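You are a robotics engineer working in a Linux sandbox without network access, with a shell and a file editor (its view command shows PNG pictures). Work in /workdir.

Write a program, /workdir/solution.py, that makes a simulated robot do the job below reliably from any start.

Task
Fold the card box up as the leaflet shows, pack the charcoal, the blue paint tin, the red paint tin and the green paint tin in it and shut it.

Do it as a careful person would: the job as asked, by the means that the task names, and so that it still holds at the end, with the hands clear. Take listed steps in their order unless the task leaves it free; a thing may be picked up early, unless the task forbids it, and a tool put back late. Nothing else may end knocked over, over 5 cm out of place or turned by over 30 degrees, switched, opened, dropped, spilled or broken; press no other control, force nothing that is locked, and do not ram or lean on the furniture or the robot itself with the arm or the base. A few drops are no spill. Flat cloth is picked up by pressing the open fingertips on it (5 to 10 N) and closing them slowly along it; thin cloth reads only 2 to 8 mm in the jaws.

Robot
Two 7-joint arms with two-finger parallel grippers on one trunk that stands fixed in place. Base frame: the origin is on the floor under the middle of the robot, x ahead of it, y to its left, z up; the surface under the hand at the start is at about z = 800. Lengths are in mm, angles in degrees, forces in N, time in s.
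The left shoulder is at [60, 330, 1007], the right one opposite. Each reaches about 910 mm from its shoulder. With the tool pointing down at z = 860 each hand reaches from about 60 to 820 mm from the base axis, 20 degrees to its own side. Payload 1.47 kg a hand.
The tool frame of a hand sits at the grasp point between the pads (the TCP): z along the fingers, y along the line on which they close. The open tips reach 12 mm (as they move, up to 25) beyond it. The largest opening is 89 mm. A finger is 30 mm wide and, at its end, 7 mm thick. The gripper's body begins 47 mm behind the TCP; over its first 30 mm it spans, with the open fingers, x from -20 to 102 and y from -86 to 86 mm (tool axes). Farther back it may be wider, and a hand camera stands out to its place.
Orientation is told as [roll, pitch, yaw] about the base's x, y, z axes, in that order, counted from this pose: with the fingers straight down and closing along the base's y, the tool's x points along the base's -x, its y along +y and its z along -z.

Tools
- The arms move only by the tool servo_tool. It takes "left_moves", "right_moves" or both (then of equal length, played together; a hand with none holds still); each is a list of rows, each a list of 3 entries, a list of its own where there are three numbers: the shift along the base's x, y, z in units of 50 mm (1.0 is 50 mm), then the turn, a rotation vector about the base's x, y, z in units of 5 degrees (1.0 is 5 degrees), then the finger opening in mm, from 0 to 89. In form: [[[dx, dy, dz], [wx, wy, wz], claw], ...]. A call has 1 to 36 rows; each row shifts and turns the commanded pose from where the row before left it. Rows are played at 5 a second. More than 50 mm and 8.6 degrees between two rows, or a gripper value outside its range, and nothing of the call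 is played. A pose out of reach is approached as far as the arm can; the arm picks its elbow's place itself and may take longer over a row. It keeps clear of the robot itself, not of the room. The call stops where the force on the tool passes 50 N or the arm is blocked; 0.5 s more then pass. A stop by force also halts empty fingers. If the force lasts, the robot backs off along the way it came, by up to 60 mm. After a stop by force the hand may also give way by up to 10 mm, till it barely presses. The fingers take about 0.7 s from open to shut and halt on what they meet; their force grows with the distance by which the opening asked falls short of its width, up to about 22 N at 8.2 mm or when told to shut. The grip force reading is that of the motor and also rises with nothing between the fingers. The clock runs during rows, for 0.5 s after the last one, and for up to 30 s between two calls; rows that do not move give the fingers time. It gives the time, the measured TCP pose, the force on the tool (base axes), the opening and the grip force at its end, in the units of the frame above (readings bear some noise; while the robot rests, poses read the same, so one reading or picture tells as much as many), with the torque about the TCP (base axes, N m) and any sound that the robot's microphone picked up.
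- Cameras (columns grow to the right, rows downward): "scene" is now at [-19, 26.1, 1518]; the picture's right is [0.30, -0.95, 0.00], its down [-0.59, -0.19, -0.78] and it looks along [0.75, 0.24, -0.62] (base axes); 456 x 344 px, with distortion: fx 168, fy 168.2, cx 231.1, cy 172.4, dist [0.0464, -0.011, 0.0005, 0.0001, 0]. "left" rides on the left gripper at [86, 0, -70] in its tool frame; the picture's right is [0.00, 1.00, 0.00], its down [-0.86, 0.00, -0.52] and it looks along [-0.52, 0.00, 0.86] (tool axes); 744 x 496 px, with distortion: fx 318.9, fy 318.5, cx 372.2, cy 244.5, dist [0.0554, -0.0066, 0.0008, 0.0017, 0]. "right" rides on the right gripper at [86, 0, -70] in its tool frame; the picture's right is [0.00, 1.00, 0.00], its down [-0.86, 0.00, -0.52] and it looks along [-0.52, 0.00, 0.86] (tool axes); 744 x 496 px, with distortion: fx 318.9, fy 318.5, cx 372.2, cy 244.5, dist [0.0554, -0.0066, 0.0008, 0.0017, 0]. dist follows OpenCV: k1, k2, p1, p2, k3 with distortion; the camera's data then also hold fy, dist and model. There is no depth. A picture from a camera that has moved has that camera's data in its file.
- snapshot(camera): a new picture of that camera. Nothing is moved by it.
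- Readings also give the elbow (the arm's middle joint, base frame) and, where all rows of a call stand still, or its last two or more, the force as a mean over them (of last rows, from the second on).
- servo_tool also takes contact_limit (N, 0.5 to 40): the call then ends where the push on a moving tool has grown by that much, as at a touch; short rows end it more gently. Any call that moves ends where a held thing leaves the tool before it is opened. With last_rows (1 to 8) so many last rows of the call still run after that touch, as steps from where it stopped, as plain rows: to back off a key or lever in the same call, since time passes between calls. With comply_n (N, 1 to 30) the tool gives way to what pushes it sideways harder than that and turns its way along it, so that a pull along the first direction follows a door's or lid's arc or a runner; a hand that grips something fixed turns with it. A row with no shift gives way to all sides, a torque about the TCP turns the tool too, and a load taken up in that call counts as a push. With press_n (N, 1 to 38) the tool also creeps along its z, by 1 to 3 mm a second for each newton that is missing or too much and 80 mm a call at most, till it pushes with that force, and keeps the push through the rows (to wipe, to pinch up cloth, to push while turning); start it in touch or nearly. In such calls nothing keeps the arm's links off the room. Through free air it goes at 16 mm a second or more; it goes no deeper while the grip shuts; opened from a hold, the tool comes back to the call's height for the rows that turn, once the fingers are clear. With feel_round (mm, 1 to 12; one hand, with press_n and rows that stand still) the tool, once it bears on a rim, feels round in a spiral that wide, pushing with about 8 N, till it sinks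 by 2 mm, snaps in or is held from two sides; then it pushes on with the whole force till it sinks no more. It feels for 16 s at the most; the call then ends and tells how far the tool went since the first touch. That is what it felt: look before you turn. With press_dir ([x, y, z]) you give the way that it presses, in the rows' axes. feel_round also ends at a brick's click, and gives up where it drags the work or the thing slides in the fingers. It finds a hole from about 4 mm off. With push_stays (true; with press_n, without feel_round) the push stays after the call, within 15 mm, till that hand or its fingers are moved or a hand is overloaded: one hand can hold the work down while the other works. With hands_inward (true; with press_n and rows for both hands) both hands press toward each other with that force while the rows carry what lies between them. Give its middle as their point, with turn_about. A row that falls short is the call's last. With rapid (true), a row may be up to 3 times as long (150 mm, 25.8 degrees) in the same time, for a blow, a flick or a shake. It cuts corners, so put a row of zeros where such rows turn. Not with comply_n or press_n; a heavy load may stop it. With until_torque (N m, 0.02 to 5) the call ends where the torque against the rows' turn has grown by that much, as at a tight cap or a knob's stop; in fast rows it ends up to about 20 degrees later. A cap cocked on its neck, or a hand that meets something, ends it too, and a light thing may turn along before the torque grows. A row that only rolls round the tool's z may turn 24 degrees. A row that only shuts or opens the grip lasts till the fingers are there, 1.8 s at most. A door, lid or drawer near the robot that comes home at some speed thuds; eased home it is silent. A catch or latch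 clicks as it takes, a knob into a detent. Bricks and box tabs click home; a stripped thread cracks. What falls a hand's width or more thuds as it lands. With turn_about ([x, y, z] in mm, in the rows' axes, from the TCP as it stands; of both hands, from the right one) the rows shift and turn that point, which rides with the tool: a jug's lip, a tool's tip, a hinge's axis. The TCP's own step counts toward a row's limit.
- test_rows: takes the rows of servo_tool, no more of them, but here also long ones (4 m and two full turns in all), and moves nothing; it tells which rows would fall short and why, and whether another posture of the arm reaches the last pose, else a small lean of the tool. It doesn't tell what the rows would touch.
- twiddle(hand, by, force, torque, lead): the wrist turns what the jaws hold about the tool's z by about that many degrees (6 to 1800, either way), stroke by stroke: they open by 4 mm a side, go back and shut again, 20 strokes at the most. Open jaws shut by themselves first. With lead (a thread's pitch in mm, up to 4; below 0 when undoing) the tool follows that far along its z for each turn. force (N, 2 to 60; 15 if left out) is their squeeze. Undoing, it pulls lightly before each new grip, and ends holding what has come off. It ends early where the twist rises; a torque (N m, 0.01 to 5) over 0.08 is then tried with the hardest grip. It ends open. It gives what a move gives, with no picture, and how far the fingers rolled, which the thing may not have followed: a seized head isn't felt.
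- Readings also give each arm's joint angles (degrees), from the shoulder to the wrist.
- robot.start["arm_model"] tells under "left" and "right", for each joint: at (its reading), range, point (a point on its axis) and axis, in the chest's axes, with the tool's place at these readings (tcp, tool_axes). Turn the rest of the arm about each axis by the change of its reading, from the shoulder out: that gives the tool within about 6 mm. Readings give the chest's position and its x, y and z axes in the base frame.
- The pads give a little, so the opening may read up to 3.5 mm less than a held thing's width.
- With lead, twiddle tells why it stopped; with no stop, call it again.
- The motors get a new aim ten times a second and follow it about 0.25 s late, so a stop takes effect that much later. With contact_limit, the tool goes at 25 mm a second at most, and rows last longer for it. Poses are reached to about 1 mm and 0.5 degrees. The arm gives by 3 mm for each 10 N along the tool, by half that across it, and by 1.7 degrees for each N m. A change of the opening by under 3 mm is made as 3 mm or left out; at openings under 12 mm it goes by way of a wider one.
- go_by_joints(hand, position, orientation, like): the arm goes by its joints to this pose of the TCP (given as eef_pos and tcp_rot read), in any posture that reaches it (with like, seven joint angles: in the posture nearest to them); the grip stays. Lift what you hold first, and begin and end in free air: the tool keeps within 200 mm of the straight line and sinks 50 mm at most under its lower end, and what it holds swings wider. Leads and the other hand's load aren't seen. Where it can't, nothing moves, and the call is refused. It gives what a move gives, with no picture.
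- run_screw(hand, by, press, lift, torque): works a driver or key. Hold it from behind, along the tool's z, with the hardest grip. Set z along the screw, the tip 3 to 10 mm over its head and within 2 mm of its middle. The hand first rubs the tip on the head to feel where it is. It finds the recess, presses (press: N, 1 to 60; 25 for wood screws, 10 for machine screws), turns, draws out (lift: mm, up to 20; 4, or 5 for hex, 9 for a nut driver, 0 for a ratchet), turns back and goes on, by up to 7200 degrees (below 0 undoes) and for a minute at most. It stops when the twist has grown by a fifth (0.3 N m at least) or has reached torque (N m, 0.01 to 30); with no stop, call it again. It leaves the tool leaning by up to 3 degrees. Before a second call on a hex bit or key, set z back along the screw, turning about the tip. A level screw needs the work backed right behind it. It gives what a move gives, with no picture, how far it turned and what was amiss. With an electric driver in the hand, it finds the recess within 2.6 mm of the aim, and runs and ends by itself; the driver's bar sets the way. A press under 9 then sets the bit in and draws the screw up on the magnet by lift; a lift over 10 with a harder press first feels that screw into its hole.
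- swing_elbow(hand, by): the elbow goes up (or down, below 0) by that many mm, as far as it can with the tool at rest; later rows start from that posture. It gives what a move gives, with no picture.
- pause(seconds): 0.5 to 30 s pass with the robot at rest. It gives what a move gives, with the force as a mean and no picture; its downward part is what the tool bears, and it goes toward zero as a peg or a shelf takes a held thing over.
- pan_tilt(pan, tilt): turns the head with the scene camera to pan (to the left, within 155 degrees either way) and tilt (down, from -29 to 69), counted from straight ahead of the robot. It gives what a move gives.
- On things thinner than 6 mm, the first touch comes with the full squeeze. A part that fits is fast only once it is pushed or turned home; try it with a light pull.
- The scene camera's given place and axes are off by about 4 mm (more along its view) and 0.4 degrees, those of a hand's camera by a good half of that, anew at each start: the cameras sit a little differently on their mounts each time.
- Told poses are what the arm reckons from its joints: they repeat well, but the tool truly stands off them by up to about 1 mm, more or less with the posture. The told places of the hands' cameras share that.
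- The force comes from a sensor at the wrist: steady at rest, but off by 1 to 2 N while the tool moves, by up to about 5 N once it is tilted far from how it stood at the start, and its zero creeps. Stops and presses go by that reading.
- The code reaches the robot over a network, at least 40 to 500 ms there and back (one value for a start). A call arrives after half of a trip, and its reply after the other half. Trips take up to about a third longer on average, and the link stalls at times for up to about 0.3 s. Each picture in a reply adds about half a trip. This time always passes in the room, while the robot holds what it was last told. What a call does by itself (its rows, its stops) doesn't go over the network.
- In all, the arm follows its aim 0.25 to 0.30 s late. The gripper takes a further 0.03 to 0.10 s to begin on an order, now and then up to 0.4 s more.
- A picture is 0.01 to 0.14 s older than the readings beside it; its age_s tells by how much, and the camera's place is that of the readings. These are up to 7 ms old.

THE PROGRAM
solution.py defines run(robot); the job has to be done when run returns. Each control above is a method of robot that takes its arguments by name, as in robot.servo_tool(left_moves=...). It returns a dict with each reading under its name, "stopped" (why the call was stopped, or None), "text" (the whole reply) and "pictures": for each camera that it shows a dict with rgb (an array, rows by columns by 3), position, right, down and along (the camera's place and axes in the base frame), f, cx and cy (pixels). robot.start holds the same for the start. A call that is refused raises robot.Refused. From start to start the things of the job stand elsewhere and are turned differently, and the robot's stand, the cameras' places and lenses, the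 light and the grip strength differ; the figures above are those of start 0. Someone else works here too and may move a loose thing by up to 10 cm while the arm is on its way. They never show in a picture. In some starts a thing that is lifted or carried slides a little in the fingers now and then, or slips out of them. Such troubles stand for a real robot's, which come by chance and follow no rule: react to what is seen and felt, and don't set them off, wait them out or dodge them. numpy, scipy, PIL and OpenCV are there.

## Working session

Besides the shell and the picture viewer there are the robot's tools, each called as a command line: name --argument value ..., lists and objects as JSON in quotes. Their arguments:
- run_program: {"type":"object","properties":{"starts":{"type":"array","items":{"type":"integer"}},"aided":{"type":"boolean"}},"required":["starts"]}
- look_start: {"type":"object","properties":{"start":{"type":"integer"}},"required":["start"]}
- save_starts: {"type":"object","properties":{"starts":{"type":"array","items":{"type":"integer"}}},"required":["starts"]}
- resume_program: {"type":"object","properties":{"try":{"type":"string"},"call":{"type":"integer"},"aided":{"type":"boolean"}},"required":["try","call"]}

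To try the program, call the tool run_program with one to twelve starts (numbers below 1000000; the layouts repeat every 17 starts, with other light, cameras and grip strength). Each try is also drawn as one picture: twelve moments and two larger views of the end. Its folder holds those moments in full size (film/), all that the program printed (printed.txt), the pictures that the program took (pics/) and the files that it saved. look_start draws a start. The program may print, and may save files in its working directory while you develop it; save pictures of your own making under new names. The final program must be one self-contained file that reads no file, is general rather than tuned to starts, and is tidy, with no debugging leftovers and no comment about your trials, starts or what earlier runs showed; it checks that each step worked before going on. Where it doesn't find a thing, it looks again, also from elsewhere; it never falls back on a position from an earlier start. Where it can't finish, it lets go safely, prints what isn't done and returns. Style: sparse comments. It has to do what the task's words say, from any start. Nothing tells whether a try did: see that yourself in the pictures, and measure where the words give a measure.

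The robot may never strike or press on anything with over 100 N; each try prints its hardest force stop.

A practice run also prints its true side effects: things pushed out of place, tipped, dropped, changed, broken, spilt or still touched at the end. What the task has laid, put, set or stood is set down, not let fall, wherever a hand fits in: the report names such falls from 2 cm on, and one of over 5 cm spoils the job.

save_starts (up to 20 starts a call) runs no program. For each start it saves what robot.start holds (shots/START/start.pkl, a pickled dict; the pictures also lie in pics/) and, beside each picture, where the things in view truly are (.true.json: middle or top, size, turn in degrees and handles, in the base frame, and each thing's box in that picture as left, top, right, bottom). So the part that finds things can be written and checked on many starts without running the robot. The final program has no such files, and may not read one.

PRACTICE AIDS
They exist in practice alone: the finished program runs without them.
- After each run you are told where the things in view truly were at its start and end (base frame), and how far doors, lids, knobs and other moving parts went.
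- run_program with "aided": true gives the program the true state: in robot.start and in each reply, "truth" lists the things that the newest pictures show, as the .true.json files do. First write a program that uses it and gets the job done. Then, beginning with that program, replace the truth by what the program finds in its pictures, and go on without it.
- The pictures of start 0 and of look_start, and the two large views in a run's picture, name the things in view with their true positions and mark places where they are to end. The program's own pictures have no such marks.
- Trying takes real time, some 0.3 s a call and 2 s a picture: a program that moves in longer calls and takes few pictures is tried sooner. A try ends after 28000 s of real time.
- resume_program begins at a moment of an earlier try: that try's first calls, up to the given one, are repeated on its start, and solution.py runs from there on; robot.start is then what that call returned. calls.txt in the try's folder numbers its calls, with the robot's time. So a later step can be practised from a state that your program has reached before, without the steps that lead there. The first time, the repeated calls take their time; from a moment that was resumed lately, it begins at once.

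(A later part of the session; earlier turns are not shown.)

```bash
cd /workdir; for r in 010 011 012 013; do echo == $r; cut -c1-140 runs/${r}_start5/printed.txt | tail -32; done
```

```text
== 010
  21.9 press r [-17.8 -39.2  10.9] F [-5.3 -5.4 19.8] g0   box 489 197 801 -1 t0
  24.1 touch l [106.   35.6   2.4] F [-0.4  0.2  0.1] g89 STOP  box 489 197 801 -1 t0
  27.2 edge l [98.1 36.5  2. ] F [ 0.5  0.8 -0.2] g89 STOP  box 489 197 801 -1 t0
  28.1 load l [95.8 38.5  4.7] F [ 9.1  2.8 -0.6] g89  rs=3 box 487 198 801 0 t0
  29.3 th15 l [93.3 39.4 15.6] F [ 8.9  3.7 -2. ] g89  rs=15 box 487 198 801 0 t0
  30.4 th25 l [85.5 36.1 22.5] F [-0.2  0.5  0.3] g89  rs=4 box 487 198 801 0 t0
  31.5 th35 l [81.1 36.  29.5] F [-0.1  0.7 -0.3] g89  rs=4 box 487 198 801 0 t0
  32.6 th45 l [75.5 36.  35.9] F [-0.1  0.2 -0.3] g89  rs=4 box 487 198 801 0 t0
  33.8 off l [95.3 36.1 43.7] F [-0.3  0.5 -0.1] g89  rs=4 box 487 198 801 0 t0
  39.5 5s l [95.3 36.2 43.9] F [-0.6  0.4 -0.3] g89  rs=4 box 487 198 801 0 t0
  41.5 under l [93.7 33.8  8.6] F [0.5 0.1 0.6] g89  rs=4 box 487 198 801 0 t0
  42.8 push l [87.8 33.7 16.2] F [-0.5  0.2 -0.2] g89  rs=4 box 487 198 801 0 t0
  44.1 push l [79.8 34.  23.9] F [-0.2 -0.  -0.4] g89  rs=4 box 487 198 801 0 t0
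  45.4 push l [70.5 34.2 27.8] F [-0.2  0.1 -0.3] g89  rs=4 box 487 198 801 0 t0
  46.6 push l [60.6 34.8 30.2] F [-0.2  0.2 -0.2] g89  rs=4 box 487 198 801 0 t0
  47.9 push l [51.7 34.2 32.5] F [-0.1  0.2  0. ] g89  rs=4 box 487 198 801 0 t0
  49.0 push l [45.7 34.4 31.8] F [0.1 0.2 0. ] g89  rs=4 box 487 198 801 0 t0
  50.5    back l [71.  34.3 32.8] F [-0.2  0.1  0.1] g89  rs=4 box 487 199 801 0 t0
  52.7 push l [39.5 34.9 32.5] F [ 0.1  0.3 -0.3] g89  rs=4 box 487 199 801 0 t0
  54.2    back l [70.6 34.9 32.1] F [-0.   0.3 -0.3] g89  rs=4 box 487 199 801 0 t0
  56.9 push l [33.5 35.  32.4] F [ 0.2 -0.1 -0.3] g89  rs=4 box 487 199 801 0 t0
  58.5    back l [70.5 34.9 32.3] F [-0.1  0.3 -0.3] g89  rs=4 box 487 199 801 0 t0
  61.6 push l [25.9 35.3 32.7] F [-0.   0.1 -0.4] g89  rs=4 box 487 199 801 0 t0
  63.5    back l [70.8 35.8 32.6] F [-0.   0.2 -0.4] g89  rs=4 box 487 199 801 0 t0
  67.0 push l [16.6 35.9 32. ] F [ 0.1  0.2 -0.3] g89  rs=4 box 487 199 801 0 t0
  69.0    back l [71.2 36.4 31.9] F [-0.2  0.1  0.2] g89  rs=4 box 488 199 801 0 t0
  79.7 10s l [71.7 36.4 32.1] F [-0.3  0.4  0.2] g89  rs=4 box 488 199 801 0 t0
 110.3 40s l [71.9 36.5 32.3] F [-0.3 -0.   0. ] g89  rs=4 box 488 199 801 0 t0
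== 011
  20.9 press r [-52.8  -9.8  10.9] F [-4.8 -4.1 17.5] g0   box 490 197 801 -1 t0
  23.1 touch l [104.7  -0.3   2.6] F [-0.2  0.2 -0.1] g89 STOP  box 490 197 801 -1 t0
  26.6 edge l [99.1  1.2  1.8] F [1.1 0.4 1.4] g89 STOP  box 490 197 801 -1 t0
  27.7 load l [99.1  1.7  3.9] F [13.8 -0.1 -0.3] g89  rs=2 box 490 197 801 -1 t0
  29.0 th15 l [96.6  2.  15.8] F [13.4  0.7 -0.8] g89  rs=16 box 490 198 801 -1 t0
  30.0 th25 l [93.2  1.9 24.6] F [11.2  1.2  0.8] g89  rs=27 box 490 198 801 -1 t0
  31.1 th35 l [87.4  1.9 33.4] F [10.3  1.   2.4] g89  rs=39 box 490 198 801 -1 t0
  32.2 th45 l [80.8  2.  40.3] F [8.7 2.  3.7] g89  rs=50 box 490 198 801 -1 t0
  32.2  r [-52.6  -8.9  10.7] F [-7.4 -7.1 27.2] g0  rs=50 box 490 198 801 -1 t0
  34.4 off l [106.1   0.5  35.7] F [-0.3  0.2 -0.4] g89  rs=20 box 490 198 801 -1 t0
  40.1 5s l [105.8   0.1  36.6] F [-0.2  0.2 -0.3] g89  rs=20 box 490 198 801 -1 t0
  42.0 under l [95.3 -0.4  9.5] F [ 3.9 -0.6  0.5] g89  rs=23 box 490 198 801 -1 t0
  43.2 push l [91.  -0.5 18.1] F [ 5.7 -0.5  0.8] g89  rs=34 box 490 198 801 -1 t0
  44.5 push l [83.1 -0.5 27.4] F [ 6.4 -0.1  1.5] g89  rs=47 box 490 198 801 -1 t0
  45.8 push l [75.6 -0.1 32.9] F [ 7.4 -0.9  4.1] g89  rs=58 box 490 198 801 -1 t0
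  47.0 push l [63.5 -0.  32.8] F [4.1 0.3 2.4] g89  rs=74 box 490 198 801 -1 t0
  48.3 push l [52.6 -0.1 34.1] F [3.4 0.6 1.3] g89  rs=86 box 490 198 801 -1 t0
  49.4 push l [48.1 -0.1 34.3] F [4.8 0.8 1.1] g89  rs=93 box 490 198 801 -1 t0
  50.9    back l [70.5 -0.2 31.9] F [ 1.4  0.3 -0.3] g89  rs=65 box 490 198 801 -1 t0
  53.1 push l [40.5 -0.  32.2] F [ 5.4  0.5 -1.7] g89  rs=108 box 490 198 801 -1 t0
  54.6    back l [69.6 -0.1 31.6] F [ 0.4  0.6 -0.3] g89  rs=66 box 490 198 801 -1 t0
  57.3 push l [34.3  0.6 32.8] F [ 5.   0.1 -0.6] g89  rs=117 box 490 198 801 -1 t0
  59.0    back l [70.1  0.4 32.9] F [ 0.5 -0.1 -0.2] g89  rs=66 box 490 198 801 -1 t0
  62.0 push l [26.8  1.3 32.6] F [4.2 0.9 0.7] g89  rs=128 box 490 198 801 -1 t0
  64.0    back l [70.7  1.2 32. ] F [-0.   0.1 -0.5] g89  rs=65 box 490 198 801 -1 t0
  67.5 push l [18.6  1.7 33.9] F [5.5 0.4 0.9] g89  rbe=-1 rfe=-1 rs=135 box 490 198 801 -1 t0
  69.6    back l [70.9  1.5 32.7] F [0. 0. 0.] g89  rbe=-1 rfe=-1 rs=71 box 490 199 801 -1 t0
  80.2 10s l [70.6  1.8 32.5] F [-0.2  0.3  0.2] g89  rbe=-1 rfe=-1 rs=71 box 491 199 801 -1 t0
 110.9 40s l [70.6  1.8 32.4] F [-0.5  0.1  0.1] g89  rbe=-1 rfe=-1 rs=71 box 492 199 801 -1 t0
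== 012
  43.6 under l [150.7  -0.9  13.3] F [10.3 -1.4  3.5] g0  rs=27 box 490 198 801 -1 t0
  46.8 90 l [99.4 -0.2 40.3] F [ 3.  -1.2 -1.2] g0  rs=98 box 490 198 801 -1 t0
  49.3    back l [151.1   0.7  42.2] F [-0.1  0.1  0.1] g0  rs=49 box 490 198 801 -1 t0
  52.2 fold110 l [84.7  0.8 40.1] F [ 0.1  0.1 -0.5] g0  rs=49 box 490 198 801 -1 t0
  54.6    back l [150.8   0.5  42.4] F [-0.   0.3  0.2] g0  rs=49 box 490 198 801 -1 t0
  57.5 fold110 l [85.3  0.6 39.8] F [ 0.3  0.7 -0.5] g0  rs=49 box 490 198 801 -1 t0
  60.0    back l [150.8   0.5  42.4] F [-0.1  0.2 -0.1] g0  rs=49 box 491 198 801 -1 t0
  62.9 fold110 l [85.6  1.4 39.5] F [ 0.   0.  -0.2] g0  rs=49 box 491 198 801 -1 t0
  65.3    back l [150.9   0.9  42.7] F [-0.1  0.4 -0.1] g0  rs=49 box 491 198 801 -1 t0
  68.2 fold110 l [85.   1.  39.9] F [-0.1  0.3 -0.2] g0  rs=49 box 491 198 801 -1 t0
  73.9 5s l [85.2  0.9 40.1] F [-0.   0.2 -0.3] g0  rs=49 box 491 199 801 -1 t0
  76.3    back l [151.4   1.   43.2] F [-0.1  0.4 -0.1] g0  rs=49 box 491 199 801 -1 t0
  79.2 fold110 l [85.6  0.9 40.3] F [-0.   0.1 -0.2] g0  rs=49 box 491 199 801 -1 t0
 104.9 25s l [85.7  1.  40. ] F [ 0.   0.  -0.4] g0  rs=49 box 492 199 801 -1 t0
 107.3    back l [151.1   1.   42.2] F [-0.2 -0.1  0. ] g0  rs=49 box 492 199 801 -1 t0
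 118.0 10s l [150.9   1.2  42.3] F [-0.3  0.2  0. ] g0  rs=49 box 492 199 801 -1 t0
 121.7 fold130 l [73.8  1.2 33.8] F [ 0.3 -0.3  0. ] g0  rs=49 box 492 199 801 -1 t0
 125.4    back l [151.3   1.4  42.9] F [0. 0. 0.] g0  rs=49 box 492 199 801 -2 t0
 129.7 fold145 l [66.4  1.9 26.4] F [ 0.1  0.1 -0.1] g0  rs=49 box 492 199 801 -2 t0
 133.8    back l [151.2   1.7  43. ] F [-0.3 -0.1  0. ] g0  rs=49 box 492 199 801 -2 t0
 138.7 fold160 l [60.1  1.9 17.5] F [-0.2 -0.3  0.1] g0  rs=49 box 492 199 801 -2 t0
 143.0    back l [151.    1.5  43.7] F [-0.3 -0.2  0. ] g0  rs=49 box 492 199 801 -2 t0
 148.3 fold170 l [58.5  1.2 10.9] F [-0.2 -0.3  0. ] g0  rs=49 box 492 199 801 -2 t0
 152.9    back l [151.2   1.9  43.5] F [-0.4  0.1  0.3] g0  rs=49 box 492 199 801 -2 t0
 158.5 fold180 l [57.4  1.3  4.9] F [0.  0.  0.4] g0  rs=49 box 492 199 801 -2 t0
 163.3    back l [150.6   2.1  44. ] F [-0.4 -0.  -0.1] g0  rs=49 box 492 199 801 -2 t0
 173.9 10s l [150.8   1.7  44. ] F [-0.4  0.2  0. ] g0  rs=49 box 492 200 801 -2 t0
 204.6 40s l [150.8   1.7  44. ] F [-0.2  0.1 -0.1] g0  rs=49 box 493 200 801 -2 t0
== 013
  43.5 under l [150.6  -0.9  13.3] F [10.6 -1.3  3.5] g0  rs=27 box 490 198 801 -1 t0
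  46.8 90 l [100.   -0.   38.6] F [ 3.6  0.2 -1.9] g0  rs=97 box 490 198 801 -1 t0
  49.3    back l [145.7   0.6  27.9] F [-0.1  0.5 -0.1] g0  rs=49 box 490 198 801 -1 t0
  52.4 fold110 l [86.4  0.5 38. ] F [ 3.1  0.7 -0.1] g0  rs=114 box 490 198 801 -1 t0
  54.8    back l [145.3   0.5  28.2] F [-0.5  0.2 -0.5] g0  rs=56 box 490 198 801 -1 t0
  57.9 fold110 l [87.3  1.2 38.3] F [3.  0.4 0.5] g0  rs=113 box 490 198 801 -1 t0
  60.4    back l [145.7   0.3  28.2] F [ 0.  -0.1  0.2] g0  rs=59 box 490 198 801 -1 t0
  63.5 fold110 l [87.1  1.1 37.8] F [ 3.3  0.6 -0.5] g0  rs=114 box 491 198 801 -1 t0
  65.9    back l [146.4   1.3  28.3] F [-0.3 -0.2 -0.2] g0  rs=61 box 491 198 801 -1 t0
  69.0 fold110 l [87.3  1.1 38.7] F [3.1 0.6 0.4] g0  rs=113 box 491 198 801 -1 t0
  74.7 5s l [86.9  1.2 38.5] F [2.6 0.7 0.3] g0  rs=114 box 491 199 801 -1 t0
  77.1    back l [145.7   1.2  28.5] F [-0.   0.1  0.1] g0  rs=66 box 491 199 801 -1 t0
  80.2 fold110 l [87.   1.4 38. ] F [ 3.1  0.1 -0.4] g0  rs=114 box 491 199 801 -1 t0
 105.9 25s l [87.   1.7 38.1] F [ 2.9  0.7 -0.2] g0  rs=114 box 491 199 801 -1 t0
 108.3    back l [146.2   1.7  28.8] F [-0.2  0.4 -0.4] g0  rs=67 box 491 199 801 -1 t0
 119.0 10s l [146.2   1.3  29. ] F [-0.4  0.1 -0.1] g0  rs=67 box 491 199 801 -1 t0
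 122.9 fold130 l [75.3  2.1 33.2] F [1.6 0.6 2. ] g0  rs=129 box 491 199 801 -1 t0
 126.6    back l [146.    2.5  28.6] F [-0.3 -0.2  0.1] g0  rs=71 box 491 199 801 -1 t0
 131.1 fold145 l [70.4  2.7 28.7] F [4.6 0.4 3.4] g0  rbe=-4 rfe=-4 rs=137 box 491 199 801 -1 t0
 135.4    back l [146.5   2.   28.8] F [-0.7  0.3 -0.3] g0  rbe=-1 rfe=-1 rs=76 box 491 199 801 -1 t0
 140.4 fold160 l [67.3  2.7 25.5] F [ 3.1  1.8 11.3] g0  rbe=-15 rfe=-15 rs=142 box 492 199 801 -1 t0
 144.8    back l [146.8   2.7  28.8] F [-0.3 -0.1 -0.1] g0  rbe=-5 rfe=-5 rs=80 box 492 199 801 -1 t0
 150.3 fold170 l [66.7  2.7 22.5] F [ 1.4  2.6 17.5] g0  rbe=-23 rfe=-23 rs=146 box 492 200 801 -1 t0
 154.8    back l [146.8   2.8  29.7] F [-0.5  0.2  0. ] g0  rbe=-10 rfe=-10 rs=83 box 492 200 801 -1 t0
 160.7 fold180 l [67.7  2.1 19.4] F [ 0.3  2.  22.7] g0  rbe=-34 rfe=-34 rs=149 box 492 200 801 -1 t0
 165.4    back l [146.9   2.6  29.8] F [-0.5  0.1  0. ] g0  rbe=-21 rfe=-21 rs=86 box 492 200 801 -1 t0
 176.1 10s l [146.7   2.7  29.9] F [-0.4 -0.1  0.2] g0  rbe=-21 rfe=-21 rs=86 box 492 200 801 -1 t0
 206.7 40s l [146.7   2.7  29.9] F [-0.5  0.1  0. ] g0  rbe=-21 rfe=-21 rs=86 box 492 200 801 -2 t0
```

View /workdir/runs/028_start5/film.png

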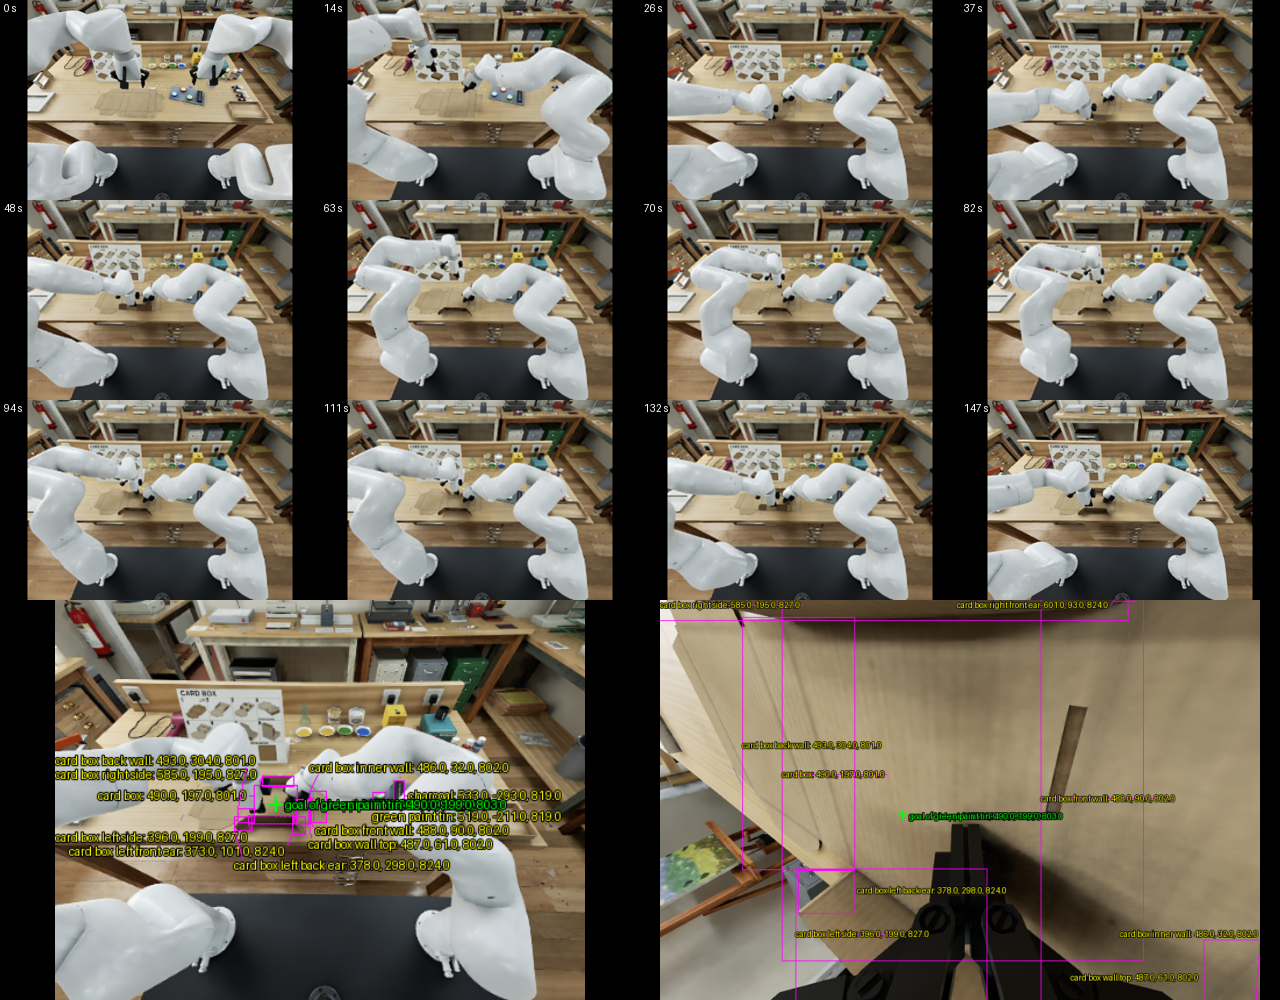

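```bash
cd /workdir; ls; ls dev runs
```

```text
dev
pics
runs
shots
solution.py
start0
dev:
a.png
armc.py
b.png
e1.py
e2.py
e3.py
e4.py
e5.py
geo.py
kin.py
lib0.py
m_left0.png
m_left1.png
m_scene0.png
m_scene1.png
mk.sh
ops.py

runs:
002_start0
003_start0
004_start0
005_start5
006_start5
007_start5
008_start5
009_start5
010_start5
011_start5
012_start5
013_start5
014_start5
015_start5
016_start5
017_start5
018_start5
019_start5
020_start5
021_start5
022_start5
023_start5
024_start5
025_start5
026_start5
027_start5
028_start5
```

```bash
cd /workdir; cat dev/lib0.py; cat dev/ops.py; cat dev/e5.py; cat dev/geo.py; cat dev/mk.sh
```

```text
import numpy as np, cv2, pickle, json
from scipy.spatial.transform import Rotation as Rot
np.set_printoptions(precision=1,suppress=True,linewidth=200)
R0=np.diag([-1.,1,-1])
def Rof(rpy): return Rot.from_euler('xyz',rpy,degrees=True).as_matrix()@R0
def rot(axis,deg):
    a=np.array(axis,float); return Rot.from_rotvec(a/np.linalg.norm(a)*np.radians(deg)).as_matrix()
X,Y,Z=np.eye(3)
HANDS=('left','right')
class Bot:
    def __init__(s,robot):
        s.robot=robot; s.r=robot.start
        s.g={h:min(89,max(0,s.r[h+'_grip_width'])) for h in HANDS}
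        s.log=[]; s.th={}; s.note(s.r); s.cmd={h:s.pose(h) for h in HANDS}
    def note(s,r):
        s.r={**s.r,**r}
        for t in r.get('truth',[]): s.th[t['name']]=t
        s.now={t['name']:t for t in r.get('truth',[])}
        for l in r['text'].split('\n'):
            if 'reach' in l or 'sound' in l or 'click' in l or 'heard' in l: print('   !!',l[:200])
        return r
    def pose(s,h): return np.array(s.r[h+'_eef_pos'],float),Rof(s.r[h+'_tcp_rot'])
    def F(s,h): return np.array(s.r[h+'_ft_force'])
    def rows(s,h,way,step=35,turn=7):
        p0,Ra=s.cmd[h]; rows=[]
        for p,R,g in way:
            R=Ra if R is None else R; p=p0 if p is None else np.array(p,float)
            g=s.g[h] if g is None else g; g0=s.g[h]; s.g[h]=g
            w=Rot.from_matrix(R@Ra.T).as_rotvec(degrees=True); d=p-p0
            n=int(max(1,np.ceil(np.linalg.norm(d)/step),np.ceil(np.linalg.norm(w)/turn)))
            rows+=[[list(d/n/50),list(w/n/5),float(g0+(g-g0)*(i+1)/n)] for i in range(n)]
            p0,Ra=p,R
        s.cmd[h]=(p0,Ra)
        return rows
    def path(s,h,way,step=35,turn=7,**kw):
        rows=s.rows(h,way,step,turn)
        for i in range(0,len(rows),36):
            r=s.note(s.robot.servo_tool(**{h+'_moves':rows[i:i+36]},**kw))
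            if r['stopped']: break
        if r['stopped'] or 'press_n' in kw or 'comply_n' in kw or 'out of reach' in r['text']: s.cmd[h]=s.pose(h)
        return r
    def go(s,h,p,R=None,g=None,**kw): return s.path(h,[(p,R,g)],**kw)
    def by(s,h,d,g=None,**kw): return s.go(h,s.cmd[h][0]+np.array(d,float),None,g,**kw)
    def press(s,h,n,rows=6,**kw): return s.path(h,[(None,None,None)]*rows,press_n=n,press_dir=[0,0,-1],**kw)
    def snap(s,c):
        r=s.note(s.robot.snapshot(camera=c)); s.log.append(dict(s.r)); return r['pictures'][c]
    def pause(s,t): return s.note(s.robot.pause(seconds=t))
    def say(s,tag,h):
        r=s.r; p,R=s.pose(h); t=p+R[:,2]*tip(r[h+'_grip_width'])
        if hasattr(s,'Rb'): t=s.Rb.T@(t-s.c); F=s.Rb.T@s.F(h)
        else: F=s.F(h)
        print(f"{r['time_s']:6.1f}",tag,h[0],t,'F',F,f"g{r[h+'_grip_width']:.0f}",'STOP' if r['stopped'] else '',s.angles())
    def angles(s):
        ab=lambda n:''.join(w[0] for w in n.split()[2:])+('*' if n.endswith('wing') else '')
        b=s.now.get('card box')
        return ' '.join(f"{ab(n)}={t['now']:.0f}" for n,t in sorted(s.now.items()) if 'now' in t and abs(t['now'])>0.4)+(" box %.0f %.0f %.0f %.0f t%.0f"%(*b['centre'],b['yaw'],b['tilt']) if b else '')
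    def save(s): pickle.dump(s.log,open('log.pkl','wb'))
def tip(g): return 11+np.sqrt(55**2-(35.465-(88.9-g)/2)**2)-42.04
def boxframe(b):
    t=b.th['card box']; c=np.array([*t['centre'][:2],800.]); Rb=rot(Z,t['yaw']); b.c=c; b.Rb=Rb
    return (lambda x,y,z:c+Rb@np.array([x,y,z],float)),Rb
at=lambda p,R,g=0:p-R[:,2]*tip(g)
def pad(p,R,g,side):
    # TCP for the tip edge of one pad at p; side=+1: the finger at tool +y
    return p-R[:,2]*tip(g)-R[:,1]*side*g/2
def tool(d,c):
    d=np.array(d,float); d/=np.linalg.norm(d); c=np.array(c,float); c-=d*(c@d); c/=np.linalg.norm(c)
    return np.column_stack([c,np.cross(d,c),d])
sin=lambda a:np.sin(np.radians(a)); cos=lambda a:np.cos(np.radians(a))
SHOULDER={'left':np.array([60.,330]),'right':np.array([60.,-330])}
wrap=lambda a:(a+180)%360-180
bearing=lambda v:np.degrees(np.arctan2(v[1],v[0]))
def split(R):
    n=np.cross(-Z,R[:,2]); a=np.arctan2(np.linalg.norm(n),-R[2,2]); sw=n/max(np.linalg.norm(n),1e-9)*a
    return sw,bearing(Rot.from_rotvec(-sw).apply(R[:,0]))
def join(sw,az): return Rot.from_rotvec(sw).as_matrix()@tool(-Z,[cos(az),sin(az),0])
class Job(Bot):
    def __init__(s,robot):
        super().__init__(robot)
        s.locate()
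    def locate(s):
        if 'card box' not in s.now: print('box not in truth')
        s.B,_=boxframe(s)
    def W(s,p,R,g=0,off=0):
        # box-frame fingertip point -> waypoint; off: the point's place along the closing axis
        return (s.c+s.Rb@(np.array(p,float)-R[:,2]*tip(g)-R[:,1]*off),s.Rb@R,g)
    def fly(s,h,w,zmin=None):
        p,R,g=w; p0,Ra=s.cmd[h]; way=[]
        if zmin is not None and p0[2]<zmin: p0=np.r_[p0[:2],zmin]; way=[(p0,None,None)]
        (s0,a0),(s1,a1)=split(Ra),split(R); b0,b1=bearing(p0[:2]-SHOULDER[h]),bearing(p[:2]-SHOULDER[h])
        j7=s.r[h+'_joint angles'][6]*(1 if h=='left' else -1)
        turn=wrap(a1-b1)-(j7+wrap(a0-b0-j7))+wrap(b1-b0)
        n=int(max(1,np.ceil(np.linalg.norm(p-p0)/45),np.ceil(np.hypot(turn,np.degrees(np.linalg.norm(s1-s0)))/7.5)))
        r=s.path(h,way+[(p0+(p-p0)*k,join(s0+(s1-s0)*k,a0+turn*k),g) for k in np.arange(1,n+1)/n],step=46,turn=8.5)
        if r['stopped'] or 'out of reach' in r['text']: s.say('FLY',h); raise RuntimeError(r['text'][:400])
        pm,Rm=s.pose(h)
        if np.linalg.norm(pm-p)>2.5 or Rot.from_matrix(Rm@R.T).magnitude()>0.012:
            print('   resync',h,pm-p,Rot.from_matrix(Rm@R.T).as_rotvec(degrees=True)); s.cmd[h]=(pm,Rm); s.path(h,[w])
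        return r
    def hold(s,h,x,y,cam=1,n=32):
        e=1 if h=='right' else -1
        R=tool([0,e*sin(35),-cos(35)],[cam,0,0])
        s.fly(h,s.W([x,y-e*20,130],R),950)
        s.path(h,[s.W([x,y,40],R),s.W([x,y,9],R)],step=25)
        s.press(h,n,8,push_stays=True,comply_n=2); s.say('hold',h); s.locate()
    def catch(s,h,edge,u,R,force):
        # fingertips on the table, pressed against the free edge; u: direction to the crease
        edge=np.array(edge,float); u=np.array(u,float); o=edge-u*14; U=s.Rb@u
        W=lambda z:s.W(o+[0,0,z],R)
        s.fly(h,W(110),930)
        s.path(h,[W(30),W(5)],step=25); f0=s.F(h)
        s.by(h,[0,0,-10],contact_limit=2,step=1.5); s.say('table',h)
        s.path(h,[(s.cmd[h][0]-Z*1.2,None,None),(s.cmd[h][0]-Z*1.2+U*9,None,None)],step=3)
        for i in range(6):
            f=s.F(h)-f0; s.say('edge',h)
            miss=force+f@U+0.3*max(f[2],0)
            if miss<1.5: break
            s.by(h,U*min(5,max(1,miss/1.5))+Z*min(0,f[2]-1)*0.1,step=2)
        p=s.Rb.T@(s.pose(h)[0]-s.c)
        return p@u+7-edge@u,(s.cmd[h][0]-s.pose(h)[0])@U
    def crack(s,h,edge,u,L,R,force,top=62):
        d,pre=s.catch(h,edge,u,R,force); print('shift',d,'pre',pre)
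        hinge=np.array(edge,float)+u*(L+d)+Z*1.5
        P=lambda t,r:s.W(hinge-u*(r*cos(t)+1.5*sin(t)+7)+Z*(r*sin(t)-1.5*cos(t)),R)
        s.path(h,[P(t,L-np.interp(t,[0,15,top],[pre,max(pre,7),5])) for t in np.arange(4,top+1,4)]); s.say('cracked',h)
        s.pause(3); s.say('cracked',h)
        s.path(h,[(s.cmd[h][0]-s.Rb@u*45,None,None)],step=12); s.say('off',h); s.locate()
    def side(s,sx,over=136):
        h='left'; R=tool(-Z,Y); u=-sx*X
        s.crack(h,[sx*142.5,15,0],u,51,R,14)
        P=lambda x,z:s.W([sx*(x+7),15,z],R)
        arc=lambda t,r=38:P(91.5+r*cos(t)+1.5*sin(t),1.5+r*sin(t)-1.5*cos(t))
        s.path(h,[P(158,30),P(154,5),P(144,5)],step=15)
        s.path(h,[P(137,11),P(125,22),P(110,32)]+[arc(t,np.interp(t,[90,130],[39,42])) for t in np.arange(90,133,6)],step=6); s.say('over',h)
        for t in range(138,175,5):
            s.path(h,[arc(t,42)]); s.say(f'over{t}',h)
            if s.F(h)[2]>24: break
        s.pause(7); s.say('held',h)
        s.path(h,[arc(t,42) for t in (150,135,120,100)]+[P(125,42),P(125,110)],step=20); s.say('side',h); s.locate()
    def front(s):
        h='right'; R=tool(-Z,X)
        s.crack(h,[0,-187,0],Y,52,R,11,68)
        G=lambda y,z,g:s.W([0,y,z],R,g,g/2)      # outer pad
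        s.path(h,[G(-200,70,75),G(-196,40,75),G(-192,7,72)],step=15)
        s.path(h,[G(-184,7,66),G(-172,17,58),G(-160,24,48),G(-148,24,30),G(-139,22,10),G(-138,22,0)],step=5); s.path(h,[(None,None,0)]*3); s.say('grip',h)
        s.path(h,[G(-81.5-51*cos(a)-5.5*cos(a),22+51*sin(a),0) for a in np.arange(5,81,5)]); s.say('raised',h)
        s.pause(3); s.say('raised',h)
        p=s.cmd[h][0]
        s.path(h,[G(-115,72,40),G(-135,72,70),G(-140,125,70),G(-165,125,0)],step=15); s.say('free',h); s.locate()
    def roll(s):
        h='right'; R=tool(-Z,X)
        def Q(a,t,r):
            u=lambda b:np.array([-cos(b),sin(b)]); b=a+t
            y,z=np.array([-81.5,1.5])+51*u(a)+6.3*u(a+np.interp(t,[0,110,180],[0,15,90]))+r*u(b)-1.5*np.array([sin(b),cos(b)])
            y-=np.interp(b,[170,190],[7,0]); back=min(y,np.interp(b,[215,235],[-94,-83])) if a>=90 else y
            return s.W([0,y,z],R,y-back,-(y-back)/2)
        s.path(h,[s.W([0,-175,60],R)],step=25)
        for a0 in (30,60):
            s.path(h,[Q(a,30,32) for a in np.arange(a0+5,a0+31,5)],step=10); s.say('wall',h)
        for a0,a1 in zip([30,90,110,120,130,140,150,160,170],[90,110,120,130,140,150,160,170,180]):
            r=s.path(h,[Q(90,t,np.interp(t,[30,60],[32,36])) for t in np.arange(a0+5,a1+1,5)]); s.say(f'roll{a1}',h)
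            if r['stopped'] or np.linalg.norm(s.F(h))>25: break
        s.path(h,[(None,None,0)]*4); s.say('pinch',h)
        s.pause(2)
        s.path(h,[(None,None,50)]*2); s.say('open',h)
        s.by(h,Z*110); s.say('up',h)
    def ear(s,h,sx,sy,over=146,r=38):
        R=tool(-Z,[0,sy,0]); e=-sx*np.sign(R[0,1])
        def P(t,z=14,out=0):
            xi=np.interp(t,[90,130],[95,91.5])-r*sin(t)+np.interp(t,[70,100],[8,0])+out; xo=np.interp(t,[0,90,130],[150,113,93])+out
            y=78+r*cos(t)+15+np.interp(t,[0,90,150],[-8,1.5,1.5])
            return s.W([sx*xi,sy*y,z],R,xo-xi,e*(xo-xi)/2)
        s.fly(h,P(0,110,24),930)
        s.path(h,[P(0,40,24),P(0,14,24)],step=25)
        s.path(h,[P(t) for t in np.r_[0:over:10,over]],step=9); s.say('ear',h)
        s.pause(8); s.say('held',h)
        s.path(h,[P(t) for t in np.arange(140,59,-10)]+[P(60,110)],step=20); s.say('ear',h); s.locate()
def run(robot):
    s=Job(robot); h='left'; R=tool(-Z,Y)
    for sx in (1,-1):
        P=lambda x,z:s.W([sx*(x+7),15,z],R)
        arc=lambda t,r=42:P(91.5+r*cos(t)+1.5*sin(t),1.5+r*sin(t)-1.5*cos(t))
        s.fly(h,P(125,110)); s.path(h,[P(125,42)]+[arc(t) for t in np.arange(90,(160 if sx>0 else 152),6)],step=20); s.say('over',h)
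        s.pause(10); s.say('held',h)
        s.path(h,[arc(t,42) for t in (140,130,120,110,100)],step=20); s.say('100',h)
        s.path(h,[P(110,42),P(110,110)],step=20); s.say('side',h); s.locate()
import numpy as np, cv2
def project(cam,P):
    d=np.asarray(P,float)-cam['position']
    z=d@np.asarray(cam['along']); x=(d@np.asarray(cam['right']))/z; y=(d@np.asarray(cam['down']))/z
    k1,k2,p1,p2,k3=cam['dist']; r2=x*x+y*y
    s=1+k1*r2+k2*r2*r2+k3*r2**3
    u=x*s+2*p1*x*y+p2*(r2+2*x*x); v=y*s+p1*(r2+2*y*y)+2*p2*x*y
    uv=np.stack([u*cam['f']+cam['cx'],v*cam['fy']+cam['cy']],-1)
    uv[(z<=1)|(r2>3.5)]=-1e4
    return uv
def ortho(cam,c,yaw,xr,yr,z,s):
    xs=np.arange(xr[0],xr[1],1/s); ys=np.arange(yr[1],yr[0],-1/s)
    X,Y=np.meshgrid(xs,ys); a=np.radians(yaw)
    P=np.stack([c[0]+X*np.cos(a)-Y*np.sin(a),c[1]+X*np.sin(a)+Y*np.cos(a),np.full_like(X,z)],-1)
    uv=project(cam,P).astype(np.float32)
    return cv2.remap(cam['rgb'],uv[...,0],uv[...,1],cv2.INTER_CUBIC)
cd /workdir; cat dev/lib0.py dev/ops.py dev/$1.py > solution.py
```

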